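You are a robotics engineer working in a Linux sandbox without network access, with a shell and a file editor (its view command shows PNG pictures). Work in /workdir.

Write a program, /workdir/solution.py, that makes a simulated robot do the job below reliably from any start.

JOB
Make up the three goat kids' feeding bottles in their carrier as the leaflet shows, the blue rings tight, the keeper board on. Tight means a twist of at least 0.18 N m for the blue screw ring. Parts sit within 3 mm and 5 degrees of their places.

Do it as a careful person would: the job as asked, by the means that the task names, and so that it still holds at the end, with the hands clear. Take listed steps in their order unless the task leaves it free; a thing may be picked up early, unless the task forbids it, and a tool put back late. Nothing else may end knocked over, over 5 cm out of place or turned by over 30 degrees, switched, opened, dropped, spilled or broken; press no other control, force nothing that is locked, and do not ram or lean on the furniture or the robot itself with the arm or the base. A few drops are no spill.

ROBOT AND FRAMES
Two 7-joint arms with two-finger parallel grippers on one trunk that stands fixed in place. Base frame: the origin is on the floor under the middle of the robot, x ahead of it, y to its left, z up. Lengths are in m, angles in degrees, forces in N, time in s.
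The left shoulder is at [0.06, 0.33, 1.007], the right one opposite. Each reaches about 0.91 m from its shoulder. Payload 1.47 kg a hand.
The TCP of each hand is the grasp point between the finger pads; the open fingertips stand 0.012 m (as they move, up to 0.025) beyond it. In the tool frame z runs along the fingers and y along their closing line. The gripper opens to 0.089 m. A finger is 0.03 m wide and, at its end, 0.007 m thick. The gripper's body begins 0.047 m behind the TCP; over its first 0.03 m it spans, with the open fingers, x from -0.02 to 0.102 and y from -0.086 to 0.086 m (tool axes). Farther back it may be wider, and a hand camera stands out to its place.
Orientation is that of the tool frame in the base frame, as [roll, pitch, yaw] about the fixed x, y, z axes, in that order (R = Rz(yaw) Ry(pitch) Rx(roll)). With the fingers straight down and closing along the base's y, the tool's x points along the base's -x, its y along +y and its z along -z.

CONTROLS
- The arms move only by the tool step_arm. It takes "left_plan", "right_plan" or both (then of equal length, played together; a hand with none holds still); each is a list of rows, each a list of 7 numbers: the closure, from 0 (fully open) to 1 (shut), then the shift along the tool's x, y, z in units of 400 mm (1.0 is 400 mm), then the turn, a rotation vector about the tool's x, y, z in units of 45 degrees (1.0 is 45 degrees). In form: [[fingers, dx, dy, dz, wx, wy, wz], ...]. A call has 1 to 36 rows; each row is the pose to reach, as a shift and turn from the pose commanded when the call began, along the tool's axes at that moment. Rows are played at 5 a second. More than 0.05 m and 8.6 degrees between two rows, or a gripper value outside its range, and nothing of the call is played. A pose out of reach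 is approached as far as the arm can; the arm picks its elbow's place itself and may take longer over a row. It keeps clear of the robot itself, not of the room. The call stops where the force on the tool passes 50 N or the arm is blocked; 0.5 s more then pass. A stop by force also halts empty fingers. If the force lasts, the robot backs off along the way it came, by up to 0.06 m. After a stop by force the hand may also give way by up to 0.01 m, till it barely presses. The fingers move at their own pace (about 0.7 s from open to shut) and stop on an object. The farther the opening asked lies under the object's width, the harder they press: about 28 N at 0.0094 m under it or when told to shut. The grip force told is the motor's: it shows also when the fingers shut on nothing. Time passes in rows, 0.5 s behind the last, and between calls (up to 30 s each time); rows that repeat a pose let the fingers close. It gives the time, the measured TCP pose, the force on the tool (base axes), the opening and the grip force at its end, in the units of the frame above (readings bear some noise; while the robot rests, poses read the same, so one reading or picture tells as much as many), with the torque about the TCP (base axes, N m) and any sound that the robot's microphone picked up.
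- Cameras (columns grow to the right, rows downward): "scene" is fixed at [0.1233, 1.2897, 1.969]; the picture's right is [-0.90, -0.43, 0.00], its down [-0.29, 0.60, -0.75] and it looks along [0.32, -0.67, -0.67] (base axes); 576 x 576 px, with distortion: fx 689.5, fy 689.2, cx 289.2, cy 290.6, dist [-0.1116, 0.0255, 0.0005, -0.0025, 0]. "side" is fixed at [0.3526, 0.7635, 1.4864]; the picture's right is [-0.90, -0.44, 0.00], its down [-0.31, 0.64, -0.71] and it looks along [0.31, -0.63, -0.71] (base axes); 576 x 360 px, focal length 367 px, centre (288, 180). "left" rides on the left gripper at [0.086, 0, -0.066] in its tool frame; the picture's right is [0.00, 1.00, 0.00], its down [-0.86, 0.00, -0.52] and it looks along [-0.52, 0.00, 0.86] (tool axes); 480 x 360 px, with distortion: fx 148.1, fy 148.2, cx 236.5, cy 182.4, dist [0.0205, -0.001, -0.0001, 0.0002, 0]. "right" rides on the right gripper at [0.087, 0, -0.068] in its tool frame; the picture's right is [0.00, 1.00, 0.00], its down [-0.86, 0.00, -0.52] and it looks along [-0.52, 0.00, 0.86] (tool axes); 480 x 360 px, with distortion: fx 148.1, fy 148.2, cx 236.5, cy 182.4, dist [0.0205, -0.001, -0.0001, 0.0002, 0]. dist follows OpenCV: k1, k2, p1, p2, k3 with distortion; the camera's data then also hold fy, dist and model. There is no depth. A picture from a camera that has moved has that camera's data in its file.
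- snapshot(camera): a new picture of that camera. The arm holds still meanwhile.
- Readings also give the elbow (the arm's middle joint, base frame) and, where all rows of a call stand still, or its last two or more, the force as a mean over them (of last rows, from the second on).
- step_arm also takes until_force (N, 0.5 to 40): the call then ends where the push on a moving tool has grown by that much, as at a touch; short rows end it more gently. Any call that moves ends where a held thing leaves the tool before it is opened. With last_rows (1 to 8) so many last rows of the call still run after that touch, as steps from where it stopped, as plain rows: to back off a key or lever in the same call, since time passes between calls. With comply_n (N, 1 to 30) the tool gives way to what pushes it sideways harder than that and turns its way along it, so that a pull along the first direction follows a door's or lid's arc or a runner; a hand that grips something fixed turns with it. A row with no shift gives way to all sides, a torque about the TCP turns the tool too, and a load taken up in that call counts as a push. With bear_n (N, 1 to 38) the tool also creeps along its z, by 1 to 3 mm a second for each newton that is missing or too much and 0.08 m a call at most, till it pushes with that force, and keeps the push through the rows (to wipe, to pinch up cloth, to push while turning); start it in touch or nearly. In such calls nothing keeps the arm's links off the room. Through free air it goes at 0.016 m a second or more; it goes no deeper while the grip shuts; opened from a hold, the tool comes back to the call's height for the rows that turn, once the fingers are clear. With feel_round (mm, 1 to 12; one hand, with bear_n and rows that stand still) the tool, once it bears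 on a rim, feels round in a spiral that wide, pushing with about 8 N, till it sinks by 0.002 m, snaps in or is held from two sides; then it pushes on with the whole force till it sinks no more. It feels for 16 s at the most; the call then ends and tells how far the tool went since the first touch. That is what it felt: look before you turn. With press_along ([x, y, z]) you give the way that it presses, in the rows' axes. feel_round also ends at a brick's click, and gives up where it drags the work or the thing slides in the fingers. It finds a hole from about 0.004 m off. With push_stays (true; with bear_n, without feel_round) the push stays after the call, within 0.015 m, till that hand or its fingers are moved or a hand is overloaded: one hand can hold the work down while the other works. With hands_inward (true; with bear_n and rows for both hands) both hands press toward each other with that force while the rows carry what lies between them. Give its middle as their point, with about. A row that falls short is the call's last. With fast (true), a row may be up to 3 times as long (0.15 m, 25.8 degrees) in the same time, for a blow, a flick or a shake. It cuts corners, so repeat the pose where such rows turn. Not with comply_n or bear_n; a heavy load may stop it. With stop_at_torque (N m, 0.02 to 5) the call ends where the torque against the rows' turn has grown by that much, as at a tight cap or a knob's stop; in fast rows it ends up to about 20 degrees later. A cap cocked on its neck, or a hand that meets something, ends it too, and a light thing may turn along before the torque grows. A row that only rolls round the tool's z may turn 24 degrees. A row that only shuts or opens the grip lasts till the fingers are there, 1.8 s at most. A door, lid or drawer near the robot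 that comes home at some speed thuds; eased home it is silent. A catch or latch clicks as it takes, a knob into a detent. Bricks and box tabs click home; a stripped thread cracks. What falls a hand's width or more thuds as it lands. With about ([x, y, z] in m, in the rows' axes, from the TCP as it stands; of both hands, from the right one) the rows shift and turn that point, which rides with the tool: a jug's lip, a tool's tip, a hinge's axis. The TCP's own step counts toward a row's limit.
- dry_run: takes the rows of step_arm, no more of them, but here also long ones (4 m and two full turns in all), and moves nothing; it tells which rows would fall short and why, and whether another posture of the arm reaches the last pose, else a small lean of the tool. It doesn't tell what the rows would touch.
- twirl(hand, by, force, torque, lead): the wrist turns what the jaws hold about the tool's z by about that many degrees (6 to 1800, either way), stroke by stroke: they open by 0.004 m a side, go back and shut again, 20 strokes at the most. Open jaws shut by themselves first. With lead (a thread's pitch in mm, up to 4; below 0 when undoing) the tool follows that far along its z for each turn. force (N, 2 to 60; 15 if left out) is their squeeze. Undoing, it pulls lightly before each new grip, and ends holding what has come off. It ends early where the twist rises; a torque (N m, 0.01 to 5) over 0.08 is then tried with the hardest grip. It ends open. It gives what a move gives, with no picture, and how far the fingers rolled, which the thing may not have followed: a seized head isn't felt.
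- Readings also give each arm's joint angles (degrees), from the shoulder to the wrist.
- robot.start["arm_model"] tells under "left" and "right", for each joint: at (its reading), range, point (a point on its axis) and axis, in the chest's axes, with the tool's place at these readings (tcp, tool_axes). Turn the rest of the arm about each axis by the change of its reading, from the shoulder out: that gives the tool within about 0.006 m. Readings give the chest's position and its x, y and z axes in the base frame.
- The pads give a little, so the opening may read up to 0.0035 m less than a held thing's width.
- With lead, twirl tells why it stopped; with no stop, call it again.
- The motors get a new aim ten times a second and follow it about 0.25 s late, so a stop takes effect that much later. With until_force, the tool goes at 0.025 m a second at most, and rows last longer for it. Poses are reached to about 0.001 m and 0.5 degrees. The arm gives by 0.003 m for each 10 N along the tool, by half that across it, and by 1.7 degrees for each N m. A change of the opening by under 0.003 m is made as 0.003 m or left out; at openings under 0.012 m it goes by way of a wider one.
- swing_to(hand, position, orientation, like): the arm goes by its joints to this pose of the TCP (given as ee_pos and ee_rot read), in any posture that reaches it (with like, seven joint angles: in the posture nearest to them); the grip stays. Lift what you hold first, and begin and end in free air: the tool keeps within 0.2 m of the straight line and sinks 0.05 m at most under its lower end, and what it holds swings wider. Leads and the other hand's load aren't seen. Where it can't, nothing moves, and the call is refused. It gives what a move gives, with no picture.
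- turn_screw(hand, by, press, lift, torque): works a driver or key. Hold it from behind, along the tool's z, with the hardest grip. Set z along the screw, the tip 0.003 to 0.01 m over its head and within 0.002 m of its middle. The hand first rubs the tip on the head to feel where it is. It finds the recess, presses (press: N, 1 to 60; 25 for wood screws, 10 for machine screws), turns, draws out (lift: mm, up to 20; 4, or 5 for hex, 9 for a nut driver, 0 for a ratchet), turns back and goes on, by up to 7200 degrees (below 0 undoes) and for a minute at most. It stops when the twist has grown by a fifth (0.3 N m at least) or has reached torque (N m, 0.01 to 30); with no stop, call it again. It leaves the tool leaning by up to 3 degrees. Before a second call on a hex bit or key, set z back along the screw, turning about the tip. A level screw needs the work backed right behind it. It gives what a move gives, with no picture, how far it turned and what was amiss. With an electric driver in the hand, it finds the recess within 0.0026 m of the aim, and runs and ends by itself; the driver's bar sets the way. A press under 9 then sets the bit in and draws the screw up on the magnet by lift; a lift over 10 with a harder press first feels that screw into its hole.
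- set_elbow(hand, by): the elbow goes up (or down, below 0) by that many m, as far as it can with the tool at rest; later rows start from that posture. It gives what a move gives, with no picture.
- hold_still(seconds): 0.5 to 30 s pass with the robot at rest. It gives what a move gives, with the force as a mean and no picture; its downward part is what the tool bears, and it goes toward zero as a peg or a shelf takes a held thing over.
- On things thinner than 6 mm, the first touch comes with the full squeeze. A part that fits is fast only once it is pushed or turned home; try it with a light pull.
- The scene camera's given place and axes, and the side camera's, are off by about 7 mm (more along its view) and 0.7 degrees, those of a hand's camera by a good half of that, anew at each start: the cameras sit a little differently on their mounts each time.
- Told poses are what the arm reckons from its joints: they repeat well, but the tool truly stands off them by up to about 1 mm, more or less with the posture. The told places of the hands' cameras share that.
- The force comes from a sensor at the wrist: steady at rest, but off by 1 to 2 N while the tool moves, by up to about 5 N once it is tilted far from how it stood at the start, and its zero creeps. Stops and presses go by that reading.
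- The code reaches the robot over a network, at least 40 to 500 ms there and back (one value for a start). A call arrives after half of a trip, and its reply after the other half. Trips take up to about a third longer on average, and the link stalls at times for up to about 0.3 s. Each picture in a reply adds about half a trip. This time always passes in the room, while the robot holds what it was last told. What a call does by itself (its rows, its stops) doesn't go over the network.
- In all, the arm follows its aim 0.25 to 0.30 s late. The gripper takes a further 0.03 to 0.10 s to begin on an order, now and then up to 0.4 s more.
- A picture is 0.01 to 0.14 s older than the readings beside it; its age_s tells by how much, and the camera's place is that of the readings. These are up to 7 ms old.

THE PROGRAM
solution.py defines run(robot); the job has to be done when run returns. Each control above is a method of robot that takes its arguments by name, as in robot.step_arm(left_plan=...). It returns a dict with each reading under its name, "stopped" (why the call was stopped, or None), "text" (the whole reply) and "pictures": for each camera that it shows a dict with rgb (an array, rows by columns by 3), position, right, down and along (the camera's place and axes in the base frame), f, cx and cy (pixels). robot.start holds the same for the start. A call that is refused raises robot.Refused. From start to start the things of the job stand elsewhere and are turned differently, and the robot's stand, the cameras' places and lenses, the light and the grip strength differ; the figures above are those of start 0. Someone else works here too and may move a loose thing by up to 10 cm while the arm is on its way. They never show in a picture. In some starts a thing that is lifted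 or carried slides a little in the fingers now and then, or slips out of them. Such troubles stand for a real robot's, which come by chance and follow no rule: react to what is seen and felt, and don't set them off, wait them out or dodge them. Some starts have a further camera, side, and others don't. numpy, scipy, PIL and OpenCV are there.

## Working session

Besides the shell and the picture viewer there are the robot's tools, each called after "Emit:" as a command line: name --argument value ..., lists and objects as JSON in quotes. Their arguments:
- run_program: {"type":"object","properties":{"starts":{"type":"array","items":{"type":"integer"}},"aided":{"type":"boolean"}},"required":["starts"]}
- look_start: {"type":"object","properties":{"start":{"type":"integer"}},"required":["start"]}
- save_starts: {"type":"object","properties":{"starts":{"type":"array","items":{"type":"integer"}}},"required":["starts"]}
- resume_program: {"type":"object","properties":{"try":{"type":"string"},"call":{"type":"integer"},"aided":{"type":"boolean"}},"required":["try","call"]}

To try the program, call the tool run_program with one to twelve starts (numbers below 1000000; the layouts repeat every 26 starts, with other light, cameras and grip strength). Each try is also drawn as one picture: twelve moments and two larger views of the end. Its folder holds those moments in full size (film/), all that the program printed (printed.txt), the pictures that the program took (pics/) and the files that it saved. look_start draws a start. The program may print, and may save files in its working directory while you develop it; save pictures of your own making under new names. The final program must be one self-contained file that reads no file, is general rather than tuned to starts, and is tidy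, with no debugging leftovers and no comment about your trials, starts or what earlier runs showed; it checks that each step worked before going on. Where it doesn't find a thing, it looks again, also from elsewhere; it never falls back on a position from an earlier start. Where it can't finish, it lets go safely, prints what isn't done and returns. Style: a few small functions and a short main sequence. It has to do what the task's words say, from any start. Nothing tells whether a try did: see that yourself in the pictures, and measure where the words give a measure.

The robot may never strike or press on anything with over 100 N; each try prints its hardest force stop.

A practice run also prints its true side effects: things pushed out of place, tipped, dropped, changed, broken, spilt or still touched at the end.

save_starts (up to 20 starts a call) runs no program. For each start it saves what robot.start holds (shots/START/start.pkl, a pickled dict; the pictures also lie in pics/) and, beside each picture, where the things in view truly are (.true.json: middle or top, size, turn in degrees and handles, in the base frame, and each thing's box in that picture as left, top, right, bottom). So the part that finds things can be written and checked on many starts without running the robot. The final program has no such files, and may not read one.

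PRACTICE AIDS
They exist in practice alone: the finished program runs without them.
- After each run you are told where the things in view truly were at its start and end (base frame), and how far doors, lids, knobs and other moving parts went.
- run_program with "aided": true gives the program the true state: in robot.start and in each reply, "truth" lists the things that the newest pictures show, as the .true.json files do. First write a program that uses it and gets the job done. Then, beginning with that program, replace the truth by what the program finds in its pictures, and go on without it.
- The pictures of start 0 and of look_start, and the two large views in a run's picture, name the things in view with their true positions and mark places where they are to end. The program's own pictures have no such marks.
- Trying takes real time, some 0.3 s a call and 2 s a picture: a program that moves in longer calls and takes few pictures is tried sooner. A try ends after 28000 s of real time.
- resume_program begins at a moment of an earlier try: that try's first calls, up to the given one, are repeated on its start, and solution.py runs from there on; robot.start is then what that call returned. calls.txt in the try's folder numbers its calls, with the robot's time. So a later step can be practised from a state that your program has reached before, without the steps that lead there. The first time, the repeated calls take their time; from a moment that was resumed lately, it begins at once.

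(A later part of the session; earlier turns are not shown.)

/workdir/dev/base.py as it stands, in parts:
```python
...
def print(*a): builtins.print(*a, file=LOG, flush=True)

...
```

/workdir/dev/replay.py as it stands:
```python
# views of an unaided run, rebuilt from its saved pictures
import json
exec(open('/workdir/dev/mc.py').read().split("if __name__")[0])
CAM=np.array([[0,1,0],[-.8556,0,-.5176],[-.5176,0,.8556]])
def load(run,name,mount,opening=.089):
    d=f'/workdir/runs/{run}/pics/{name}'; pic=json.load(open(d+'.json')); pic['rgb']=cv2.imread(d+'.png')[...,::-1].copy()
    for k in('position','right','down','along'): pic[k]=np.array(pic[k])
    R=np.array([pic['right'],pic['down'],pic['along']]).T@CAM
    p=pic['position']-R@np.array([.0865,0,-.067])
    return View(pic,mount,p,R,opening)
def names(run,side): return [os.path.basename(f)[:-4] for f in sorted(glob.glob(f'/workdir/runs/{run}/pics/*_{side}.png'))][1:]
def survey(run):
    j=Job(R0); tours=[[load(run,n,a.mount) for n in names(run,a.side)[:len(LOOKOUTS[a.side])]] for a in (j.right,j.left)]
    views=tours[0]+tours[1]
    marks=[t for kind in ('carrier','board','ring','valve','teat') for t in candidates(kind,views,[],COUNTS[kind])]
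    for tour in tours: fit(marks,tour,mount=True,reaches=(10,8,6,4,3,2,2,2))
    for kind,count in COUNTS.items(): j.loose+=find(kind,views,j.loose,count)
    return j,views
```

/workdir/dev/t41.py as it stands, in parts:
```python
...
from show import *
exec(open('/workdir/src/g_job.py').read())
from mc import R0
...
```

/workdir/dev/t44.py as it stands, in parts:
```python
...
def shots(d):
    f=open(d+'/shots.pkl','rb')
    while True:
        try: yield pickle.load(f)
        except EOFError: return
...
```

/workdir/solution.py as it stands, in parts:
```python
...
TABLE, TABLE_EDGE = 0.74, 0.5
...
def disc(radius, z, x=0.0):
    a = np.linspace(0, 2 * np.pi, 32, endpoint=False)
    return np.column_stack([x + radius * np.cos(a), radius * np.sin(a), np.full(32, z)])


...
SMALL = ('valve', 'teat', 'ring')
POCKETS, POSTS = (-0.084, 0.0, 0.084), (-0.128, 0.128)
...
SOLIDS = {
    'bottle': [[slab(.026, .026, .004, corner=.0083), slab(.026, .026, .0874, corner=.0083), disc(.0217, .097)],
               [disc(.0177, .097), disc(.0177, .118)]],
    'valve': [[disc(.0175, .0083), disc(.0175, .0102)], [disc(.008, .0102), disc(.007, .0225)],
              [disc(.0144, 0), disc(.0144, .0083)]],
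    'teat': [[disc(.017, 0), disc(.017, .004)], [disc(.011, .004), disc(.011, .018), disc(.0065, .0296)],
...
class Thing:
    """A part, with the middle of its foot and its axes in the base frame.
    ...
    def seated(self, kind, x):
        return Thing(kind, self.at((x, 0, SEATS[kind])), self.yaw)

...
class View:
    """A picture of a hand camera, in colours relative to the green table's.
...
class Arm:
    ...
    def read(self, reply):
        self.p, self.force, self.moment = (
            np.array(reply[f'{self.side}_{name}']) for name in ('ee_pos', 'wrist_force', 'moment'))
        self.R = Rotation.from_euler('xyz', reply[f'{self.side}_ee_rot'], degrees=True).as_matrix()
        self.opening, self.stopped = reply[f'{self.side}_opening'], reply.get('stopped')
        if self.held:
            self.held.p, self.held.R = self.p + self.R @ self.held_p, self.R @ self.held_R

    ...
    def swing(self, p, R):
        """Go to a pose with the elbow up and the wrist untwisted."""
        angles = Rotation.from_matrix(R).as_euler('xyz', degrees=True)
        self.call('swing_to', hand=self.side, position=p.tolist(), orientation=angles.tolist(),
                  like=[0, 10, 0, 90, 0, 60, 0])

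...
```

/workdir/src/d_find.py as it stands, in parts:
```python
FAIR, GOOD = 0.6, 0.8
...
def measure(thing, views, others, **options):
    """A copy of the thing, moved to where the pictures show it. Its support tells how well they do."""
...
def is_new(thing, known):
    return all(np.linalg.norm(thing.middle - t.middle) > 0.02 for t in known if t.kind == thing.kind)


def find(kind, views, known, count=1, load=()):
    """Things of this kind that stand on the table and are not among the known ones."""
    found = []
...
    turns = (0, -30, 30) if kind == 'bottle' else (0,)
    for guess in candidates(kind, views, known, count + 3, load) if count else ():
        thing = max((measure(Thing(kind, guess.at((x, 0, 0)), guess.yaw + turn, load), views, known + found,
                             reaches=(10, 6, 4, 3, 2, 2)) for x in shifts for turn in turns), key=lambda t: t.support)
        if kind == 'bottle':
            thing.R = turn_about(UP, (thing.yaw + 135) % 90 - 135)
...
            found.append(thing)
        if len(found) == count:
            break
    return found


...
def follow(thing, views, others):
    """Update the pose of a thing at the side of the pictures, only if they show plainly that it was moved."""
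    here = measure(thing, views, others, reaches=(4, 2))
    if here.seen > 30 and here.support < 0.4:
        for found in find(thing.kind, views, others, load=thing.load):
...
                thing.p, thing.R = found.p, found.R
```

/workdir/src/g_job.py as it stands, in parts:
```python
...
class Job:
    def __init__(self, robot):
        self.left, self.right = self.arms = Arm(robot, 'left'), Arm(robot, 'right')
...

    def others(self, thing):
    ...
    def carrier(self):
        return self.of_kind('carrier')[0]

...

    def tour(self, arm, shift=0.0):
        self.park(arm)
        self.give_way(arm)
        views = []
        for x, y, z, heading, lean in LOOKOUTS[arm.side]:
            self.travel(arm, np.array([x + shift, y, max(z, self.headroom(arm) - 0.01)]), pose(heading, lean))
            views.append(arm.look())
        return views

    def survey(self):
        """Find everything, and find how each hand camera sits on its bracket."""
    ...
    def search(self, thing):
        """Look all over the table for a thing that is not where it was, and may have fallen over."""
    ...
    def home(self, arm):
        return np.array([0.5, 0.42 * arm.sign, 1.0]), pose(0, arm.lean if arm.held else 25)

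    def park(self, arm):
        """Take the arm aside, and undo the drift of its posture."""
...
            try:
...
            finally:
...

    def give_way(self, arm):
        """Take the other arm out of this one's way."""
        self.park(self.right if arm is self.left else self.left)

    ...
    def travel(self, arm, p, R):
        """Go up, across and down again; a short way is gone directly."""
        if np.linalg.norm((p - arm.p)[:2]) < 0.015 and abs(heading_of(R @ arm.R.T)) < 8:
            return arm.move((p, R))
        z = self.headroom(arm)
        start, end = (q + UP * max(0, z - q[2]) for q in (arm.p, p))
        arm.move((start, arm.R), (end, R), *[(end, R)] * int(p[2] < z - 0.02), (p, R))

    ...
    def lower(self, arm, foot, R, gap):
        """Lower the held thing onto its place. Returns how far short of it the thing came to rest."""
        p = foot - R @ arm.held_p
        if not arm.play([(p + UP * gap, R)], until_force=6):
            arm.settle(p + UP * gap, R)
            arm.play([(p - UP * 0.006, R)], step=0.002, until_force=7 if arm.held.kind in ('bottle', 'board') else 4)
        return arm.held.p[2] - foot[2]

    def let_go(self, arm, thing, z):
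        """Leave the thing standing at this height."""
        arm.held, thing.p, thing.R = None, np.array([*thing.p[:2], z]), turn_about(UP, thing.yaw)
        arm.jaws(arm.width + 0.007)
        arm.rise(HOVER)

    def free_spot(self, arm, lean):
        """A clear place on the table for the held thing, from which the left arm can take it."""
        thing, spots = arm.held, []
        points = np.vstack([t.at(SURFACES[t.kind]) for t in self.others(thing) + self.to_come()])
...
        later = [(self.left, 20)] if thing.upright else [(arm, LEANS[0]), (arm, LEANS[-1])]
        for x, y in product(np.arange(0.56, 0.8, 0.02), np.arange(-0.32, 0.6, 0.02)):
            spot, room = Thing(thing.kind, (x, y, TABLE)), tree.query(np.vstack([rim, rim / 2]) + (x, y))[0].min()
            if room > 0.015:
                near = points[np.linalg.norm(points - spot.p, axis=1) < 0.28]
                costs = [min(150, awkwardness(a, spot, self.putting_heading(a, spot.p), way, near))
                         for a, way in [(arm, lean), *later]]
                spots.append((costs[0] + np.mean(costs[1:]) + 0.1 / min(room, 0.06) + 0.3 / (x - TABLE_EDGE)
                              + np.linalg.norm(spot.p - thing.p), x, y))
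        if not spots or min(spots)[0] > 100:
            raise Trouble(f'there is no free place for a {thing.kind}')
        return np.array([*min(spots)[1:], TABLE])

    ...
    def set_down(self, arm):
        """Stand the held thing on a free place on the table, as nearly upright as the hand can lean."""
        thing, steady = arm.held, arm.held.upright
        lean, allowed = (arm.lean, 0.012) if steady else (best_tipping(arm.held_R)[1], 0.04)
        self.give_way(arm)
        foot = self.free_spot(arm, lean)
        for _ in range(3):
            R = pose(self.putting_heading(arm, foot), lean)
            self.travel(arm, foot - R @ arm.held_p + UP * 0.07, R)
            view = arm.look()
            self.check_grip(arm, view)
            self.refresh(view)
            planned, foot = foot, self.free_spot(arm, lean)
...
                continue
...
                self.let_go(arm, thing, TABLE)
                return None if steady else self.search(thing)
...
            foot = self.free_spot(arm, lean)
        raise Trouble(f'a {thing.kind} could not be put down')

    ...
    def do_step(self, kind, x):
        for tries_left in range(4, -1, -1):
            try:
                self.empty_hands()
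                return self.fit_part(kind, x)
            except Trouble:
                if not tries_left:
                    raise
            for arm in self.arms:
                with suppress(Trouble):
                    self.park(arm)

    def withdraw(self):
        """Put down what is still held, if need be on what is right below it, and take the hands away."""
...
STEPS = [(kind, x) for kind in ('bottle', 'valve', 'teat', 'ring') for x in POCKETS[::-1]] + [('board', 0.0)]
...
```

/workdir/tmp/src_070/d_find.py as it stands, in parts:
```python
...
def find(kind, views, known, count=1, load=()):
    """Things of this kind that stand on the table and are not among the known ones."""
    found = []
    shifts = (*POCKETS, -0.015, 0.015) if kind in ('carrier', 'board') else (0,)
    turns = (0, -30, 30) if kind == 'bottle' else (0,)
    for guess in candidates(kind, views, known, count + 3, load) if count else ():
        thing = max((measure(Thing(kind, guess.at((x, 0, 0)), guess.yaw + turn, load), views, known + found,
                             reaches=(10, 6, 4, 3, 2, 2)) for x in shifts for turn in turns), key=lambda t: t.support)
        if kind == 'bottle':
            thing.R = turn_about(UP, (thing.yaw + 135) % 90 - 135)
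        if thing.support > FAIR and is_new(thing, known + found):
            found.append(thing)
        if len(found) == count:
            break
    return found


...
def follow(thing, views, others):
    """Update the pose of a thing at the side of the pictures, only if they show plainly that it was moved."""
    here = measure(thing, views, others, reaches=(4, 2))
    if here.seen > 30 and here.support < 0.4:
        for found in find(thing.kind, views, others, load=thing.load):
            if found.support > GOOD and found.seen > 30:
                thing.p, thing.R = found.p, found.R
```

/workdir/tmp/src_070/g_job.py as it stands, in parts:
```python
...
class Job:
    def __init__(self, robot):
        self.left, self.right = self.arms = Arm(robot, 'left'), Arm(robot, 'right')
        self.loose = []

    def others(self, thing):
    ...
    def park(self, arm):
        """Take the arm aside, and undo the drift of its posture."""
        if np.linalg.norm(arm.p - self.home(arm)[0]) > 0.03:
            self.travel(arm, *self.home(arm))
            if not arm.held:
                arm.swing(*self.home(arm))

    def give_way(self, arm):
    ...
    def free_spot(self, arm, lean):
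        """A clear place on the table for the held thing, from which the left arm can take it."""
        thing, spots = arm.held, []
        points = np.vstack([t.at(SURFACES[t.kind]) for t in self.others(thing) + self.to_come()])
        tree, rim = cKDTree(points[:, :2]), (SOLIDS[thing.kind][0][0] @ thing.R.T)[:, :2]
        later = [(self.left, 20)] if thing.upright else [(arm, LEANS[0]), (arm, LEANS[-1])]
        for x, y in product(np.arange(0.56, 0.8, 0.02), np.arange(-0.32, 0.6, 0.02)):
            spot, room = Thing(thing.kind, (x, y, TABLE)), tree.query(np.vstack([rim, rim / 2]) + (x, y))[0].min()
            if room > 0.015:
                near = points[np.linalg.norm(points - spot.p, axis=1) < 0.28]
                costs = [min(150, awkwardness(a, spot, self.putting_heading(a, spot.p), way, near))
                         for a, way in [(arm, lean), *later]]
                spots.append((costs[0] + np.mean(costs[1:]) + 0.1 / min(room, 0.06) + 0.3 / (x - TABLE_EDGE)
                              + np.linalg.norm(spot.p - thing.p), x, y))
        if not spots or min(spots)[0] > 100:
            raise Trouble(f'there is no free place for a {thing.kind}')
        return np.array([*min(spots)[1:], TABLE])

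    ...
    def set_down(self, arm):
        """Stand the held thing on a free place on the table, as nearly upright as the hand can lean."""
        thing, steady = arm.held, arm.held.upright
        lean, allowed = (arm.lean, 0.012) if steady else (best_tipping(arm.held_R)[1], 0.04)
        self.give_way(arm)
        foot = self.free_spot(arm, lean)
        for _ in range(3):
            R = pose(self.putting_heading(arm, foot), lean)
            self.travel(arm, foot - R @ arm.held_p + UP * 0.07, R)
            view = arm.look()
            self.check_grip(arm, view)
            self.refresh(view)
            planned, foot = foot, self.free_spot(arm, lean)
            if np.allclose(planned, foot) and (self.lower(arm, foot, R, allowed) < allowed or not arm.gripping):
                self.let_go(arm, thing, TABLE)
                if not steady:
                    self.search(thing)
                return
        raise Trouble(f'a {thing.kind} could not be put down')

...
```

```bash
cd /workdir && python - <<'EOF'
import re
def sub(f,a,b):
    s=open(f).read(); assert s.count(a)==1,(f,a,s.count(a)); open(f,'w').write(s.replace(a,b))
d='src/d_find.py'
sub(d,"""    found = []
    shifts = (*POCKETS, -0.015, 0.015) if kind in ('carrier', 'board') else (0,)
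""","""    found = []
    shifts, enough = ((*POCKETS, -0.015, 0.015), 170) if kind in ('carrier', 'board') else ((0,), 0)
""")
sub(d,"if thing.support > FAIR and is_new(thing, known + found):","if thing.support > FAIR and thing.seen > enough and is_new(thing, known + found):")
sub(d,"if found.support > GOOD and found.seen > 30:","if found.support > GOOD and found.seen > 30 and np.linalg.norm(found.p - thing.p) < 0.12:")
g='src/g_job.py'
sub(g,"        self.loose = []\n","        self.loose, self.blocked_spots = [], []\n")
sub(g,"""    def tour(self, arm, shift=0.0):
        self.give_way(arm)
""","""    def tour(self, arm, shift=0.0):
        self.park(arm)
        self.give_way(arm)
""")
sub(g,"""        if np.linalg.norm(arm.p - self.home(arm)[0]) > 0.03:
            self.travel(arm, *self.home(arm))
            if not arm.held:
                arm.swing(*self.home(arm))
""","""        p, R = self.home(arm)
        if np.linalg.norm(arm.p - p) > 0.03:
            try:
                self.travel(arm, p, R)
            finally:
                if not arm.held and arm.p[2] > p[2] - 0.03:
                    arm.swing(p, R)
""")
sub(g,"""        tree, rim = cKDTree(points[:, :2]), (SOLIDS[thing.kind][0][0] @ thing.R.T)[:, :2]
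""","""        tree = cKDTree(np.vstack([points, *self.blocked_spots])[:, :2])
        rim = (SOLIDS[thing.kind][0][0] @ thing.R.T)[:, :2]
""")
sub(g,"""            if np.allclose(planned, foot) and (self.lower(arm, foot, R, allowed) < allowed or not arm.gripping):
                self.let_go(arm, thing, TABLE)
                if not steady:
                    self.search(thing)
                return
""","""            if not np.allclose(planned, foot):
                continue
            if self.lower(arm, foot, R, allowed) < allowed or not arm.gripping:
                self.let_go(arm, thing, TABLE)
                return None if steady else self.search(thing)
            self.blocked_spots.append(foot + disc(0.01, 0))
            foot = self.free_spot(arm, lean)
""")
sub(g,"""                if not tries_left:
                    raise
""","""                if not tries_left:
                    raise
            for arm in self.arms:
                with suppress(Trouble):
                    self.park(arm)
""")
EOF
dev/mk; diff -r tmp/src_070 src; awk 'length>120' solution.py
cat > dev/t45.py <<'EOF'
exec(open('/workdir/dev/t44.py').read().split("def one")[0])
C=collections.defaultdict(list)
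for d in sorted(glob.glob('/workdir/runs/056_*'))[:8]:
    last=None
    for s in shots(d):
        held=[k for k,p,R,h in s['things'] if h]
        aim='put_on' in s['tag']; take='try_to_take' in s['tag'] and not any(k in SMALL and p[2]<.8 for k,p,R,h in s['things'])
        if not(aim or take): continue
        pic=dict(s['pic']); pic['rgb']=cv2.imdecode(pic['rgb'],1); v=View(pic,s['mount'],s['p'],s['R'],s['opening']); ts=[]
        for k,p,R,h in s['things']:
            t=Thing(k,p); t.R=R; ts.append(t)
        c=ts[0]; n=0
        while 1+n<len(ts) and n<len(STEPS) and np.linalg.norm(c.seated(*STEPS[n]).p-ts[1+n].p)<1e-6: n+=1
        c.load=STEPS[:n]; ts=ts[:1]+ts[1+n:]
        t=c if aim else [t for t in ts if t.kind=='board'][0]
        m=measure(t,[v],[q for u in ts if u is not t for q in (u,*u.riders)],reaches=(2,))
        C[t.kind,held[0] if held else ''].append(m.seen)
for k,v in C.items(): print(k,len(v),min(v),np.median(v))
EOF
python dev/t45.py
```

```text
1165 solution.py
diff -r tmp/src_070/d_find.py src/d_find.py
83c83
<     shifts = (*POCKETS, -0.015, 0.015) if kind in ('carrier', 'board') else (0,)
---
>     shifts, enough = ((*POCKETS, -0.015, 0.015), 170) if kind in ('carrier', 'board') else ((0,), 0)
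90c90
<         if thing.support > FAIR and is_new(thing, known + found):
---
>         if thing.support > FAIR and thing.seen > enough and is_new(thing, known + found):
155c155
<             if found.support > GOOD and found.seen > 30:
---
>             if found.support > GOOD and found.seen > 30 and np.linalg.norm(found.p - thing.p) < 0.12:
diff -r tmp/src_070/g_job.py src/g_job.py
23c23
<         self.loose = []
---
>         self.loose, self.blocked_spots = [], []
41a42
>         self.park(arm)
100,103c101,107
<         if np.linalg.norm(arm.p - self.home(arm)[0]) > 0.03:
<             self.travel(arm, *self.home(arm))
<             if not arm.held:
<                 arm.swing(*self.home(arm))
---
>         p, R = self.home(arm)
>         if np.linalg.norm(arm.p - p) > 0.03:
>             try:
>                 self.travel(arm, p, R)
>             finally:
>                 if not arm.held and arm.p[2] > p[2] - 0.03:
>                     arm.swing(p, R)
275c279,280
<         tree, rim = cKDTree(points[:, :2]), (SOLIDS[thing.kind][0][0] @ thing.R.T)[:, :2]
---
>         tree = cKDTree(np.vstack([points, *self.blocked_spots])[:, :2])
>         rim = (SOLIDS[thing.kind][0][0] @ thing.R.T)[:, :2]
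306c311,313
<             if np.allclose(planned, foot) and (self.lower(arm, foot, R, allowed) < allowed or not arm.gripping):
---
>             if not np.allclose(planned, foot):
>                 continue
>             if self.lower(arm, foot, R, allowed) < allowed or not arm.gripping:
308,310c315,317
<                 if not steady:
<                     self.search(thing)
<                 return
---
>                 return None if steady else self.search(thing)
>             self.blocked_spots.append(foot + disc(0.01, 0))
>             foot = self.free_spot(arm, lean)
472a480,482
>             for arm in self.arms:
>                 with suppress(Trouble):
>                     self.park(arm)
('carrier', 'bottle') 24 221 354.5
('carrier', 'valve') 31 467 547.0
('carrier', 'teat') 21 414 459.0
('carrier', 'ring') 21 197 467.0
('board', '') 14 385 435.5
('carrier', 'board') 7 221 232.0
```

```bash
cd /workdir && python - <<'EOF'
def sub(f,a,b):
    s=open(f).read(); assert s.count(a)==1,(f,a,s.count(a)); open(f,'w').write(s.replace(a,b))
g='src/g_job.py'
sub(g,"                return None if steady else self.search(thing)\n","                if not steady:\n                    self.search(thing)\n                return\n")
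EOF
cat > dev/t46.py <<'EOF'
exec(open('/workdir/dev/replay.py').read())
j,views=survey('070_start334')
out=open('/workdir/dev/res334.py','w')
print('''
# ======== dev: go on from 070_start334 call 110 ========
def run(robot):
    job = Job(robot)''',file=out)
print('    job.left.mount[:] =',j.left.mount.round(5).tolist(),'; job.right.mount[:] =',j.right.mount.round(5).tolist(),file=out)
print('    job.loose = [Thing(*a) for a in',[(t.kind,t.p.round(4).tolist(),round(float(t.yaw),1)) for t in j.loose if t.kind!='bottle'],']',file=out)
print('''    job.carrier.load = list(STEPS[:2]); b = Thing('bottle', (.775, .40, TABLE), -90); job.loose.append(b); job.left.closure = 0.25
    print(robot.start['left_joint angles'], job.left.p, job.left.heading, job.left.lean)
    try: job.search(b)
    except Trouble as t: print('T', t)
    print(b.p, b.tilt, b.yaw)
    job.do_step(*STEPS[2]); job.withdraw()''',file=out)
EOF
python dev/t46.py; cat dev/res334.py | cut -c1-200; dev/mk; rm -rf tmp/src_072; cp -r src tmp/src_072; cat dev/res334.py >> solution.py
```

```text
# ======== dev: go on from 070_start334 call 110 ========
def run(robot):
    job = Job(robot)
    job.left.mount[:] = [-0.00321, -0.00095, 0.00051, -0.00554, 0.01198, 0.00168] ; job.right.mount[:] = [0.00247, -0.00372, 0.00706, -0.00302, -0.00077, -0.00563]
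    job.loose = [Thing(*a) for a in [('carrier', [0.7289, 0.139, 0.74], -68.2), ('board', [0.5891, 0.1767, 0.74], -89.1), ('ring', [0.7812, -0.1674, 0.74], 14.0), ('ring', [0.7464, -0.0829, 0.74], -2.
    job.carrier.load = list(STEPS[:2]); b = Thing('bottle', (.775, .40, TABLE), -90); job.loose.append(b); job.left.closure = 0.25
    print(robot.start['left_joint angles'], job.left.p, job.left.heading, job.left.lean)
    try: job.search(b)
    except Trouble as t: print('T', t)
    print(b.p, b.tilt, b.yaw)
    job.do_step(*STEPS[2]); job.withdraw()
1167 solution.py
```

Emit:
resume_program --try "070_start334" --call 110

```text
start 334: the program ran to its end; ended at 333 s after 44 calls; force stops 0; side effects: none; picture: runs/072_start334/film.png
truly, at the start (base frame, m): wooden bottle carrier middle [0.729, 0.139, 0.807], turned -68.0 degrees; square feeding bottle middle [0.683, 0.345, 0.799], turned -88.0 degrees; yellow flow valve middle [0.586, -0.054, 0.751], turned -106.0 degrees; red rubber teat middle [0.652, -0.073, 0.764], turned -82.0 degrees; square feeding bottle middle [0.596, 0.453, 0.799], turned -63.0 degrees; yellow flow valve middle [0.553, -0.144, 0.751], turned -116.0 degrees; red rubber teat middle [0.666, -0.132, 0.764], turned -75.0 degrees; square feeding bottle middle [0.731, 0.452, 0.799], turned -58.0 degrees; yellow flow valve middle [0.592, -0.239, 0.751], turned -100.0 degrees; red rubber teat middle [0.687, -0.214, 0.764], turned -120.0 degrees; dark keeper board middle [0.589, 0.177, 0.746], turned -89.0 degrees; blue screw ring middle [0.747, -0.083, 0.751], turned -16.0 degrees; blue screw ring middle [0.858, -0.081, 0.751], turned 29.0 degrees; blue screw ring middle [0.781, -0.168, 0.751], turned -26.0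 degrees
truly, at the end (base frame, m): wooden bottle carrier middle [0.729, 0.139, 0.807], turned -68.0 degrees; square feeding bottle middle [0.697, 0.217, 0.814], turned -68.0 degrees; yellow flow valve middle [0.586, -0.054, 0.751], turned -106.0 degrees; red rubber teat middle [0.652, -0.073, 0.764], turned -82.0 degrees; square feeding bottle middle [0.729, 0.139, 0.814], turned -69.0 degrees; yellow flow valve middle [0.553, -0.144, 0.751], turned -116.0 degrees; red rubber teat middle [0.666, -0.132, 0.764], turned -75.0 degrees; square feeding bottle middle [0.76, 0.061, 0.814], turned -68.0 degrees; yellow flow valve middle [0.592, -0.239, 0.751], turned -100.0 degrees; red rubber teat middle [0.687, -0.214, 0.764], turned -120.0 degrees; dark keeper board middle [0.589, 0.177, 0.746], turned -89.0 degrees; blue screw ring middle [0.747, -0.083, 0.751], turned -16.0 degrees; blue screw ring middle [0.858, -0.081, 0.751], turned 29.0 degrees; blue screw ring middle [0.781, -0.168, 0.751], turned -26.0 degrees
[-151.3, -56.3, 126.9, 108.4, -31.6, -43.5, 61.3] [0.7576 0.3983 0.859 ] 5.699999999999999 60.30000000000004
[0.77534932 0.39988395 0.73999993] 8.537736462515939e-07 -85.34146550622873
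```

```bash
cd /workdir && dev/mk && cat src/*.py | cmp - solution.py && tail -15 solution.py
```

```text
1167 solution.py


STEPS = [(kind, x) for kind in ('bottle', 'valve', 'teat', 'ring') for x in POCKETS[::-1]] + [('board', 0.0)]


def run(robot):
    job, steps = Job(robot), list(STEPS)
    try:
        job.survey()
        while steps:
            job.do_step(*steps[0])
            steps.pop(0)
    except Exception as trouble:
        print(f'Stopped: {trouble}. Not fitted:', ', '.join(kind for kind, _ in steps))
    job.withdraw()
```

Emit:
run_program --starts '[336,337,338,339,340,341,342,343,344,345,346,347]'

```text
start 336: the program ran to its end; ended at 853 s after 492 calls; force stops 0; side effects: none; picture: runs/073_start336/film.png
truly, at the start (base frame, m): wooden bottle carrier middle [0.699, 0.167, 0.807], turned -85.0 degrees; square feeding bottle middle [0.549, 0.39, 0.799], turned -91.0 degrees; yellow flow valve middle [0.577, -0.054, 0.751], turned -87.0 degrees; red rubber teat middle [0.704, -0.045, 0.764], turned -108.0 degrees; square feeding bottle middle [0.729, 0.52, 0.799], turned -89.0 degrees; yellow flow valve middle [0.553, -0.112, 0.751], turned -99.0 degrees; red rubber teat middle [0.682, -0.116, 0.764], turned -63.0 degrees; square feeding bottle middle [0.806, 0.309, 0.799], turned -97.0 degrees; yellow flow valve middle [0.559, -0.213, 0.751], turned -74.0 degrees; red rubber teat middle [0.654, -0.248, 0.764], turned -98.0 degrees; dark keeper board middle [0.573, 0.193, 0.746], turned -89.0 degrees; blue screw ring middle [0.797, 0.018, 0.751], turned -18.0 degrees; blue screw ring middle [0.867, -0.116, 0.751], turned -25.0 degrees; blue screw ring middle [0.758, -0.229, 0.751], turned -26.0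 degrees
truly, at the end (base frame, m): wooden bottle carrier middle [0.698, 0.167, 0.807], turned -85.0 degrees; square feeding bottle middle [0.706, 0.083, 0.814], turned -87.0 degrees; yellow flow valve middle [0.706, 0.083, 0.876], turned -76.0 degrees; red rubber teat middle [0.706, 0.083, 0.899], turned -122.0 degrees; square feeding bottle middle [0.691, 0.251, 0.814], turned -87.0 degrees; yellow flow valve middle [0.691, 0.251, 0.876], turned -66.0 degrees; red rubber teat middle [0.698, 0.167, 0.899], turned -46.0 degrees; square feeding bottle middle [0.698, 0.167, 0.814], turned -87.0 degrees; yellow flow valve middle [0.698, 0.167, 0.876], turned -48.0 degrees; red rubber teat middle [0.691, 0.251, 0.899], turned -63.0 degrees; dark keeper board middle [0.699, 0.166, 0.862], turned -85.0 degrees; blue screw ring middle [0.698, 0.167, 0.87], turned -45.0 degrees; blue screw ring middle [0.691, 0.251, 0.87], turned -16.0 degrees; blue screw ring middle [0.706, 0.083, 0.87], turned -26.0 degrees

start 337: the program ran to its end; ended at 771 s after 488 calls; force stops 0; side effects: none; picture: runs/073_start337/film.png
truly, at the start (base frame, m): wooden bottle carrier middle [0.695, 0.15, 0.807], turned -94.0 degrees; square feeding bottle middle [0.568, 0.4, 0.799], turned -86.0 degrees; yellow flow valve middle [0.587, -0.033, 0.751], turned -57.0 degrees; red rubber teat middle [0.666, -0.039, 0.764], turned -54.0 degrees; square feeding bottle middle [0.656, 0.525, 0.799], turned -79.0 degrees; yellow flow valve middle [0.683, -0.181, 0.751], turned -106.0 degrees; red rubber teat middle [0.649, -0.118, 0.764], turned -97.0 degrees; square feeding bottle middle [0.674, 0.388, 0.799], turned -54.0 degrees; yellow flow valve middle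 [0.587, -0.121, 0.751], turned -94.0 degrees; red rubber teat middle [0.762, -0.244, 0.764], turned -79.0 degrees; dark keeper board middle [0.569, 0.179, 0.746], turned -87.0 degrees; blue screw ring middle [0.75, -0.072, 0.751], turned -10.0 degrees; blue screw ring middle [0.847, -0.091, 0.751], turned -22.0 degrees; blue screw ring middle [0.778, -0.171, 0.751], turned -19.0 degrees
truly, at the end (base frame, m): wooden bottle carrier middle [0.694, 0.15, 0.807], turned -95.0 degrees; square feeding bottle middle [0.694, 0.15, 0.814], turned -97.0 degrees; yellow flow valve middle [0.694, 0.149, 0.876], turned -40.0 degrees; red rubber teat middle [0.694, 0.149, 0.899], turned -38.0 degrees; square feeding bottle middle [0.701, 0.234, 0.814], turned -97.0 degrees; yellow flow valve middle [0.701, 0.234, 0.876], turned -78.0 degrees; red rubber teat middle [0.688, 0.065, 0.899], turned -90.0 degrees; square feeding bottle middle [0.688, 0.066, 0.814], turned -97.0 degrees; yellow flow valve middle [0.688, 0.066, 0.876], turned -76.0 degrees; red rubber teat middle [0.702, 0.234, 0.899], turned -45.0 degrees; dark keeper board middle [0.695, 0.15, 0.862], turned -95.0 degrees; blue screw ring middle [0.688, 0.066, 0.87], turned -47.0 degrees; blue screw ring middle [0.701, 0.234, 0.87], turned -29.0 degrees; blue screw ring middle [0.694, 0.15, 0.87], turned 10.0 degrees

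start 338: the program ran to its end; ended at 798 s after 487 calls; force stops 0; side effects: none; picture: runs/073_start338/film.png
truly, at the start (base frame, m): wooden bottle carrier middle [0.729, 0.137, 0.807], turned -87.0 degrees; square feeding bottle middle [0.555, 0.38, 0.799], turned -103.0 degrees; yellow flow valve middle [0.568, -0.014, 0.751], turned -116.0 degrees; red rubber teat middle [0.714, -0.063, 0.764], turned -65.0 degrees; square feeding bottle middle [0.565, 0.515, 0.799], turned -71.0 degrees; yellow flow valve middle [0.605, -0.1, 0.751], turned -87.0 degrees; red rubber teat middle [0.728, -0.139, 0.764], turned -98.0 degrees; square feeding bottle middle [0.718, 0.391, 0.799], turned -105.0 degrees; yellow flow valve middle [0.619, -0.166, 0.751], turned -71.0 degrees; red rubber teat middle [0.695, -0.215, 0.764], turned -81.0 degrees; dark keeper board middle [0.592, 0.185, 0.746], turned -101.0 degrees; blue screw ring middle [0.844, -0.05, 0.751], turned 24.0 degrees; blue screw ring middle [0.776, -0.054, 0.751], turned -4.0 degrees; blue screw ring middle [0.795, -0.155, 0.751], turned -22.0 degrees
truly, at the end (base frame, m): wooden bottle carrier middle [0.729, 0.137, 0.807], turned -87.0 degrees; square feeding bottle middle [0.729, 0.137, 0.814], turned -90.0 degrees; yellow flow valve middle [0.733, 0.053, 0.876], turned -106.0 degrees; red rubber teat middle [0.733, 0.053, 0.899], turned -80.0 degrees; square feeding bottle middle [0.732, 0.053, 0.814], turned -90.0 degrees; yellow flow valve middle [0.725, 0.22, 0.876], turned -67.0 degrees; red rubber teat middle [0.728, 0.137, 0.899], turned -82.0 degrees; square feeding bottle middle [0.725, 0.221, 0.814], turned -90.0 degrees; yellow flow valve middle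 [0.728, 0.137, 0.876], turned -50.0 degrees; red rubber teat middle [0.725, 0.22, 0.899], turned -66.0 degrees; dark keeper board middle [0.728, 0.136, 0.862], turned -88.0 degrees; blue screw ring middle [0.725, 0.22, 0.87], turned 19.0 degrees; blue screw ring middle [0.729, 0.137, 0.87], turned -9.0 degrees; blue screw ring middle [0.732, 0.053, 0.87], turned -26.0 degrees

start 339: the program ran to its end; ended at 819 s after 498 calls; force stops 0; side effects: none; picture: runs/073_start339/film.png
truly, at the start (base frame, m): wooden bottle carrier middle [0.75, 0.152, 0.807], turned -97.0 degrees; square feeding bottle middle [0.625, 0.331, 0.799], turned -77.0 degrees; yellow flow valve middle [0.652, -0.133, 0.751], turned -82.0 degrees; red rubber teat middle [0.668, -0.068, 0.764], turned -86.0 degrees; square feeding bottle middle [0.661, 0.528, 0.799], turned -60.0 degrees; yellow flow valve middle [0.582, -0.092, 0.751], turned -123.0 degrees; red rubber teat middle [0.739, -0.176, 0.764], turned -96.0 degrees; square feeding bottle middle [0.746, 0.366, 0.799], turned -94.0 degrees; yellow flow valve middle [0.586, -0.217, 0.751], turned -80.0 degrees; red rubber teat middle [0.655, -0.191, 0.764], turned -92.0 degrees; dark keeper board middle [0.571, 0.125, 0.746], turned -83.0 degrees; blue screw ring middle [0.764, -0.061, 0.751], turned 30.0 degrees; blue screw ring middle [0.866, -0.152, 0.751], turned 3.0 degrees; blue screw ring middle [0.741, -0.251, 0.751], turned -7.0 degrees
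truly, at the end (base frame, m): wooden bottle carrier middle [0.75, 0.152, 0.807], turned -97.0 degrees; square feeding bottle middle [0.739, 0.068, 0.814], turned -99.0 degrees; yellow flow valve middle [0.739, 0.068, 0.876], turned -70.0 degrees; red rubber teat middle [0.74, 0.068, 0.899], turned -78.0 degrees; square feeding bottle middle [0.75, 0.152, 0.814], turned -100.0 degrees; yellow flow valve middle [0.75, 0.151, 0.876], turned -110.0 degrees; red rubber teat middle [0.761, 0.234, 0.899], turned -65.0 degrees; square feeding bottle middle [0.76, 0.235, 0.814], turned -99.0 degrees; yellow flow valve middle [0.761, 0.235, 0.876], turned -50.0 degrees; red rubber teat middle [0.75, 0.151, 0.899], turned -74.0 degrees; dark keeper board middle [0.75, 0.152, 0.862], turned -97.0 degrees; blue screw ring middle [0.739, 0.068, 0.87], turned -13.0 degrees; blue screw ring middle [0.76, 0.235, 0.87], turned 2.0 degrees; blue screw ring middle [0.75, 0.152, 0.87], turned 33.0 degrees

start 340: the program ran to its end; ended at 758 s after 464 calls; force stops 0; side effects: none; picture: runs/073_start340/film.png
truly, at the start (base frame, m): wooden bottle carrier middle [0.717, 0.18, 0.807], turned -90.0 degrees; square feeding bottle middle [0.625, 0.412, 0.799], turned -93.0 degrees; yellow flow valve middle [0.573, -0.028, 0.751], turned -105.0 degrees; red rubber teat middle [0.647, -0.029, 0.764], turned -117.0 degrees; square feeding bottle middle [0.606, 0.53, 0.799], turned -59.0 degrees; yellow flow valve middle [0.558, -0.113, 0.751], turned -87.0 degrees; red rubber teat middle [0.735, -0.141, 0.764], turned -120.0 degrees; square feeding bottle middle [0.74, 0.467, 0.799], turned -81.0 degrees; yellow flow valve middle [0.668, -0.096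, 0.751], turned -92.0 degrees; red rubber teat middle [0.649, -0.231, 0.764], turned -76.0 degrees; dark keeper board middle [0.6, 0.196, 0.746], turned -94.0 degrees; blue screw ring middle [0.771, -0.039, 0.751], turned 25.0 degrees; blue screw ring middle [0.808, -0.112, 0.751], turned -25.0 degrees; blue screw ring middle [0.745, -0.251, 0.751], turned -7.0 degrees
truly, at the end (base frame, m): wooden bottle carrier middle [0.717, 0.18, 0.807], turned -90.0 degrees; square feeding bottle middle [0.716, 0.264, 0.814], turned -92.0 degrees; yellow flow valve middle [0.716, 0.264, 0.876], turned -81.0 degrees; red rubber teat middle [0.717, 0.096, 0.899], turned -139.0 degrees; square feeding bottle middle [0.717, 0.096, 0.814], turned -92.0 degrees; yellow flow valve middle [0.717, 0.18, 0.876], turned -61.0 degrees; red rubber teat middle [0.716, 0.264, 0.899], turned -95.0 degrees; square feeding bottle middle [0.717, 0.18, 0.814], turned -92.0 degrees; yellow flow valve middle [0.717, 0.096, 0.876], turned -82.0 degrees; red rubber teat middle [0.717, 0.18, 0.899], turned -50.0 degrees; dark keeper board middle [0.716, 0.18, 0.862], turned -90.0 degrees; blue screw ring middle [0.717, 0.096, 0.87], turned -4.0 degrees; blue screw ring middle [0.717, 0.18, 0.87], turned 8.0 degrees; blue screw ring middle [0.716, 0.264, 0.87], turned 2.0 degrees

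start 341: the program ran to its end; ended at 269 s after 123 calls; force stops 0; side effects: none; picture: runs/073_start341/film.png
truly, at the start (base frame, m): wooden bottle carrier middle [0.729, 0.147, 0.807], turned -85.0 degrees; square feeding bottle middle [0.617, 0.328, 0.799], turned -79.0 degrees; yellow flow valve middle [0.556, -0.063, 0.751], turned -68.0 degrees; red rubber teat middle [0.649, -0.064, 0.764], turned -100.0 degrees; square feeding bottle middle [0.697, 0.531, 0.799], turned -89.0 degrees; yellow flow valve middle [0.567, -0.132, 0.751], turned -82.0 degrees; red rubber teat middle [0.745, -0.164, 0.764], turned -108.0 degrees; square feeding bottle middle [0.708, 0.397, 0.799], turned -98.0 degrees; yellow flow valve middle [0.621, -0.193, 0.751], turned -117.0 degrees; red rubber teat middle [0.683, -0.224, 0.764], turned -77.0 degrees; dark keeper board middle [0.586, 0.122, 0.746], turned -89.0 degrees; blue screw ring middle [0.745, -0.079, 0.751], turned 28.0 degrees; blue screw ring middle [0.832, -0.025, 0.751], turned 34.0 degrees; blue screw ring middle [0.88, -0.106, 0.751], turned 23.0 degrees
truly, at the end (base frame, m): wooden bottle carrier middle [0.729, 0.147, 0.807], turned -85.0 degrees; square feeding bottle middle [0.666, 0.126, 0.766], turned -84.0 degrees; yellow flow valve middle [0.556, -0.063, 0.751], turned -68.0 degrees; red rubber teat middle [0.649, -0.064, 0.764], turned -100.0 degrees; square feeding bottle middle [0.737, 0.064, 0.814], turned -85.0 degrees; yellow flow valve middle [0.567, -0.132, 0.751], turned -82.0 degrees; red rubber teat middle [0.745, -0.164, 0.764], turned -108.0 degrees; square feeding bottle middle [0.73, 0.148, 0.814], turned -85.0 degrees; yellow flow valve middle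 [0.621, -0.193, 0.751], turned -117.0 degrees; red rubber teat middle [0.683, -0.224, 0.764], turned -77.0 degrees; dark keeper board middle [0.586, 0.122, 0.746], turned -89.0 degrees; blue screw ring middle [0.745, -0.079, 0.751], turned 28.0 degrees; blue screw ring middle [0.832, -0.025, 0.751], turned 34.0 degrees; blue screw ring middle [0.88, -0.106, 0.751], turned 23.0 degrees
Stopped: there is no room to grip a bottle. Not fitted: bottle, valve, valve, valve, teat, teat, teat, ring, ring, ring, board

start 342: the program ran to its end; ended at 775 s after 464 calls; force stops 0; side effects: none; picture: runs/073_start342/film.png
truly, at the start (base frame, m): wooden bottle carrier middle [0.725, 0.176, 0.807], turned -77.0 degrees; square feeding bottle middle [0.575, 0.397, 0.799], turned -63.0 degrees; yellow flow valve middle [0.662, -0.081, 0.751], turned -76.0 degrees; red rubber teat middle [0.716, -0.035, 0.764], turned -90.0 degrees; square feeding bottle middle [0.605, 0.524, 0.799], turned -97.0 degrees; yellow flow valve middle [0.564, -0.092, 0.751], turned -83.0 degrees; red rubber teat middle [0.706, -0.142, 0.764], turned -99.0 degrees; square feeding bottle middle [0.681, 0.415, 0.799], turned -85.0 degrees; yellow flow valve middle [0.584, -0.206, 0.751], turned -96.0 degrees; red rubber teat middle [0.657, -0.24, 0.764], turned -115.0 degrees; dark keeper board middle [0.576, 0.116, 0.746], turned -83.0 degrees; blue screw ring middle [0.779, -0.077, 0.751], turned 4.0 degrees; blue screw ring middle [0.87, -0.115, 0.751], turned -9.0 degrees; blue screw ring middle [0.767, -0.209, 0.751], turned -6.0 degrees
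truly, at the end (base frame, m): wooden bottle carrier middle [0.724, 0.176, 0.807], turned -77.0 degrees; square feeding bottle middle [0.743, 0.094, 0.814], turned -79.0 degrees; yellow flow valve middle [0.725, 0.176, 0.876], turned -46.0 degrees; red rubber teat middle [0.743, 0.093, 0.899], turned -84.0 degrees; square feeding bottle middle [0.706, 0.258, 0.814], turned -80.0 degrees; yellow flow valve middle [0.705, 0.257, 0.876], turned -54.0 degrees; red rubber teat middle [0.725, 0.175, 0.899], turned -79.0 degrees; square feeding bottle middle [0.724, 0.176, 0.814], turned -80.0 degrees; yellow flow valve middle [0.743, 0.093, 0.876], turned -74.0 degrees; red rubber teat middle [0.705, 0.257, 0.899], turned -84.0 degrees; dark keeper board middle [0.725, 0.176, 0.862], turned -77.0 degrees; blue screw ring middle [0.743, 0.094, 0.87], turned -7.0 degrees; blue screw ring middle [0.706, 0.258, 0.87], turned 10.0 degrees; blue screw ring middle [0.725, 0.176, 0.87], turned 28.0 degrees

start 343: the program ran to its end; ended at 873 s after 528 calls; force stops 0; side effects: none; picture: runs/073_start343/film.png
truly, at the start (base frame, m): wooden bottle carrier middle [0.71, 0.15, 0.807], turned -84.0 degrees; square feeding bottle middle [0.549, 0.409, 0.799], turned -82.0 degrees; yellow flow valve middle [0.644, -0.123, 0.751], turned -99.0 degrees; red rubber teat middle [0.556, -0.007, 0.764], turned -112.0 degrees; square feeding bottle middle [0.632, 0.501, 0.799], turned -76.0 degrees; yellow flow valve middle [0.593, -0.066, 0.751], turned -101.0 degrees; red rubber teat middle [0.654, -0.043, 0.764], turned -95.0 degrees; square feeding bottle middle [0.742, 0.449, 0.799], turned -51.0 degrees; yellow flow valve middle [0.567,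 -0.163, 0.751], turned -55.0 degrees; red rubber teat middle [0.742, -0.19, 0.764], turned -60.0 degrees; dark keeper board middle [0.574, 0.183, 0.746], turned -99.0 degrees; blue screw ring middle [0.739, -0.065, 0.751], turned -30.0 degrees; blue screw ring middle [0.845, -0.101, 0.751], turned 16.0 degrees; blue screw ring middle [0.892, -0.181, 0.751], turned -30.0 degrees
truly, at the end (base frame, m): wooden bottle carrier middle [0.71, 0.15, 0.807], turned -84.0 degrees; square feeding bottle middle [0.71, 0.15, 0.814], turned -86.0 degrees; yellow flow valve middle [0.711, 0.15, 0.876], turned -82.0 degrees; red rubber teat middle [0.711, 0.149, 0.899], turned -98.0 degrees; square feeding bottle middle [0.701, 0.233, 0.814], turned -86.0 degrees; yellow flow valve middle [0.701, 0.233, 0.876], turned -74.0 degrees; red rubber teat middle [0.72, 0.067, 0.899], turned -92.0 degrees; square feeding bottle middle [0.719, 0.066, 0.814], turned -86.0 degrees; yellow flow valve middle [0.72, 0.067, 0.876], turned -37.0 degrees; red rubber teat middle [0.701, 0.233, 0.899], turned -25.0 degrees; dark keeper board middle [0.711, 0.15, 0.862], turned -84.0 degrees; blue screw ring middle [0.719, 0.066, 0.87], turned -85.0 degrees; blue screw ring middle [0.71, 0.15, 0.87], turned 43.0 degrees; blue screw ring middle [0.701, 0.233, 0.87], turned -19.0 degrees

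start 344: the program ran to its end; ended at 870 s after 532 calls; force stops 0; side effects: none; picture: runs/073_start344/film.png
truly, at the start (base frame, m): wooden bottle carrier middle [0.691, 0.117, 0.807], turned -90.0 degrees; square feeding bottle middle [0.616, 0.381, 0.799], turned -53.0 degrees; yellow flow valve middle [0.596, -0.048, 0.751], turned -97.0 degrees; red rubber teat middle [0.664, -0.069, 0.764], turned -90.0 degrees; square feeding bottle middle [0.591, 0.489, 0.799], turned -87.0 degrees; yellow flow valve middle [0.554, -0.114, 0.751], turned -86.0 degrees; red rubber teat middle [0.663, -0.134, 0.764], turned -98.0 degrees; square feeding bottle middle [0.728, 0.442, 0.799], turned -108.0 degrees; yellow flow valve middle [0.571, -0.177, 0.751], turned -112.0 degrees; red rubber teat middle [0.676, -0.204, 0.764], turned -99.0 degrees; dark keeper board middle [0.58, 0.137, 0.746], turned -100.0 degrees; blue screw ring middle [0.785, 0.059, 0.751], turned -25.0 degrees; blue screw ring middle [0.755, -0.123, 0.751], turned 38.0 degrees; blue screw ring middle [0.864, -0.139, 0.751], turned -29.0 degrees
truly, at the end (base frame, m): wooden bottle carrier middle [0.691, 0.117, 0.807], turned -90.0 degrees; square feeding bottle middle [0.691, 0.033, 0.814], turned -93.0 degrees; yellow flow valve middle [0.691, 0.201, 0.876], turned -77.0 degrees; red rubber teat middle [0.691, 0.117, 0.899], turned -126.0 degrees; square feeding bottle middle [0.691, 0.117, 0.814], turned -93.0 degrees; red rubber teat middle [0.691, 0.034, 0.899], turned -91.0 degrees; square feeding bottle middle [0.691, 0.201, 0.814], turned -93.0 degrees; yellow flow valve middle [0.691, 0.034, 0.876], turned -97.0 degrees; red rubber teat middle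 [0.691, 0.201, 0.899], turned -75.0 degrees; dark keeper board middle [0.691, 0.118, 0.862], turned -90.0 degrees; blue screw ring middle [0.691, 0.033, 0.87], turned -62.0 degrees; blue screw ring middle [0.691, 0.117, 0.87], turned 50.0 degrees; blue screw ring middle [0.691, 0.201, 0.87], turned -22.0 degrees

start 345: the program ran to its end; ended at 778 s after 478 calls; force stops 0; side effects: none; picture: runs/073_start345/film.png
truly, at the start (base frame, m): wooden bottle carrier middle [0.742, 0.172, 0.807], turned -107.0 degrees; square feeding bottle middle [0.611, 0.343, 0.799], turned -83.0 degrees; yellow flow valve middle [0.572, -0.042, 0.751], turned -91.0 degrees; red rubber teat middle [0.669, -0.044, 0.764], turned -93.0 degrees; square feeding bottle middle [0.561, 0.449, 0.799], turned -107.0 degrees; yellow flow valve middle [0.555, -0.108, 0.751], turned -97.0 degrees; red rubber teat middle [0.67, -0.138, 0.764], turned -68.0 degrees; square feeding bottle middle [0.67, 0.468, 0.799], turned -94.0 degrees; yellow flow valve middle [0.591, -0.245, 0.751], turned -90.0 degrees; red rubber teat middle [0.658, -0.2, 0.764], turned -116.0 degrees; dark keeper board middle [0.579, 0.138, 0.746], turned -90.0 degrees; blue screw ring middle [0.767, -0.058, 0.751], turned -24.0 degrees; blue screw ring middle [0.854, -0.086, 0.751], turned 14.0 degrees; blue screw ring middle [0.751, -0.173, 0.751], turned 28.0 degrees
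truly, at the end (base frame, m): wooden bottle carrier middle [0.741, 0.172, 0.807], turned -108.0 degrees; square feeding bottle middle [0.741, 0.172, 0.814], turned -110.0 degrees; yellow flow valve middle [0.741, 0.172, 0.876], turned -72.0 degrees; red rubber teat middle [0.716, 0.092, 0.899], turned -88.0 degrees; square feeding bottle middle [0.715, 0.092, 0.814], turned -110.0 degrees; yellow flow valve middle [0.715, 0.093, 0.876], turned -78.0 degrees; red rubber teat middle [0.741, 0.172, 0.899], turned -43.0 degrees; square feeding bottle middle [0.766, 0.252, 0.814], turned -110.0 degrees; yellow flow valve middle [0.766, 0.252, 0.876], turned -55.0 degrees; red rubber teat middle [0.766, 0.252, 0.899], turned -83.0 degrees; dark keeper board middle [0.741, 0.173, 0.862], turned -108.0 degrees; blue screw ring middle [0.715, 0.092, 0.87], turned -38.0 degrees; blue screw ring middle [0.766, 0.252, 0.87], turned 92.0 degrees; blue screw ring middle [0.741, 0.172, 0.87], turned 61.0 degrees

start 346: the program ran to its end; ended at 885 s after 502 calls; force stops 0; side effects: none; picture: runs/073_start346/film.png
truly, at the start (base frame, m): wooden bottle carrier middle [0.71, 0.151, 0.807], turned -99.0 degrees; square feeding bottle middle [0.572, 0.382, 0.799], turned -108.0 degrees; yellow flow valve middle [0.565, -0.02, 0.751], turned -73.0 degrees; red rubber teat middle [0.689, -0.069, 0.764], turned -91.0 degrees; square feeding bottle middle [0.603, 0.51, 0.799], turned -123.0 degrees; yellow flow valve middle [0.589, -0.131, 0.751], turned -127.0 degrees; red rubber teat middle [0.669, -0.124, 0.764], turned -90.0 degrees; square feeding bottle middle [0.772, 0.429, 0.799], turned -109.0 degrees; yellow flow valve middle [0.585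, -0.243, 0.751], turned -122.0 degrees; red rubber teat middle [0.681, -0.22, 0.764], turned -55.0 degrees; dark keeper board middle [0.571, 0.169, 0.746], turned -84.0 degrees; blue screw ring middle [0.755, -0.101, 0.751], turned 22.0 degrees; blue screw ring middle [0.855, -0.129, 0.751], turned -1.0 degrees; blue screw ring middle [0.75, -0.201, 0.751], turned 30.0 degrees
truly, at the end (base frame, m): wooden bottle carrier middle [0.71, 0.151, 0.807], turned -99.0 degrees; square feeding bottle middle [0.697, 0.068, 0.814], turned -101.0 degrees; yellow flow valve middle [0.71, 0.151, 0.876], turned -56.0 degrees; red rubber teat middle [0.697, 0.069, 0.899], turned -85.0 degrees; square feeding bottle middle [0.724, 0.234, 0.814], turned -101.0 degrees; yellow flow valve middle [0.697, 0.069, 0.876], turned -111.0 degrees; red rubber teat middle [0.71, 0.151, 0.899], turned -71.0 degrees; square feeding bottle middle [0.71, 0.151, 0.814], turned -101.0 degrees; yellow flow valve middle [0.724, 0.234, 0.876], turned -85.0 degrees; red rubber teat middle [0.724, 0.234, 0.899], turned -24.0 degrees; dark keeper board middle [0.711, 0.151, 0.862], turned -99.0 degrees; blue screw ring middle [0.697, 0.068, 0.87], turned -5.0 degrees; blue screw ring middle [0.724, 0.234, 0.87], turned -4.0 degrees; blue screw ring middle [0.71, 0.151, 0.87], turned 66.0 degrees

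start 347: the program ran to its end; ended at 810 s after 477 calls; force stops 0; side effects: none; picture: runs/073_start347/film.png
truly, at the start (base frame, m): wooden bottle carrier middle [0.73, 0.18, 0.807], turned -82.0 degrees; square feeding bottle middle [0.588, 0.381, 0.799], turned -75.0 degrees; yellow flow valve middle [0.605, -0.044, 0.751], turned -83.0 degrees; red rubber teat middle [0.706, -0.076, 0.764], turned -113.0 degrees; square feeding bottle middle [0.583, 0.481, 0.799], turned -98.0 degrees; yellow flow valve middle [0.543, -0.15, 0.751], turned -89.0 degrees; red rubber teat middle [0.719, -0.148, 0.764], turned -94.0 degrees; square feeding bottle middle [0.693, 0.405, 0.799], turned -59.0 degrees; yellow flow valve middle [0.67, -0.237, 0.751], turned -75.0 degrees; red rubber teat middle [0.646, -0.116, 0.764], turned -96.0 degrees; dark keeper board middle [0.614, 0.187, 0.746], turned -91.0 degrees; blue screw ring middle [0.768, -0.037, 0.751], turned -3.0 degrees; blue screw ring middle [0.793, -0.123, 0.751], turned 27.0 degrees; blue screw ring middle [0.795, -0.212, 0.751], turned 28.0 degrees
truly, at the end (base frame, m): wooden bottle carrier middle [0.73, 0.18, 0.807], turned -83.0 degrees; square feeding bottle middle [0.73, 0.18, 0.814], turned -85.0 degrees; yellow flow valve middle [0.742, 0.097, 0.876], turned -70.0 degrees; red rubber teat middle [0.73, 0.18, 0.899], turned -97.0 degrees; square feeding bottle middle [0.719, 0.263, 0.814], turned -85.0 degrees; yellow flow valve middle [0.73, 0.18, 0.876], turned -60.0 degrees; red rubber teat middle [0.719, 0.264, 0.899], turned -68.0 degrees; square feeding bottle middle [0.741, 0.097, 0.814], turned -85.0 degrees; yellow flow valve middle [0.719, 0.264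, 0.876], turned -43.0 degrees; red rubber teat middle [0.742, 0.097, 0.899], turned -84.0 degrees; dark keeper board middle [0.73, 0.18, 0.862], turned -83.0 degrees; blue screw ring middle [0.741, 0.097, 0.87], turned -56.0 degrees; blue screw ring middle [0.73, 0.18, 0.87], turned 60.0 degrees; blue screw ring middle [0.719, 0.263, 0.87], turned 45.0 degrees
```

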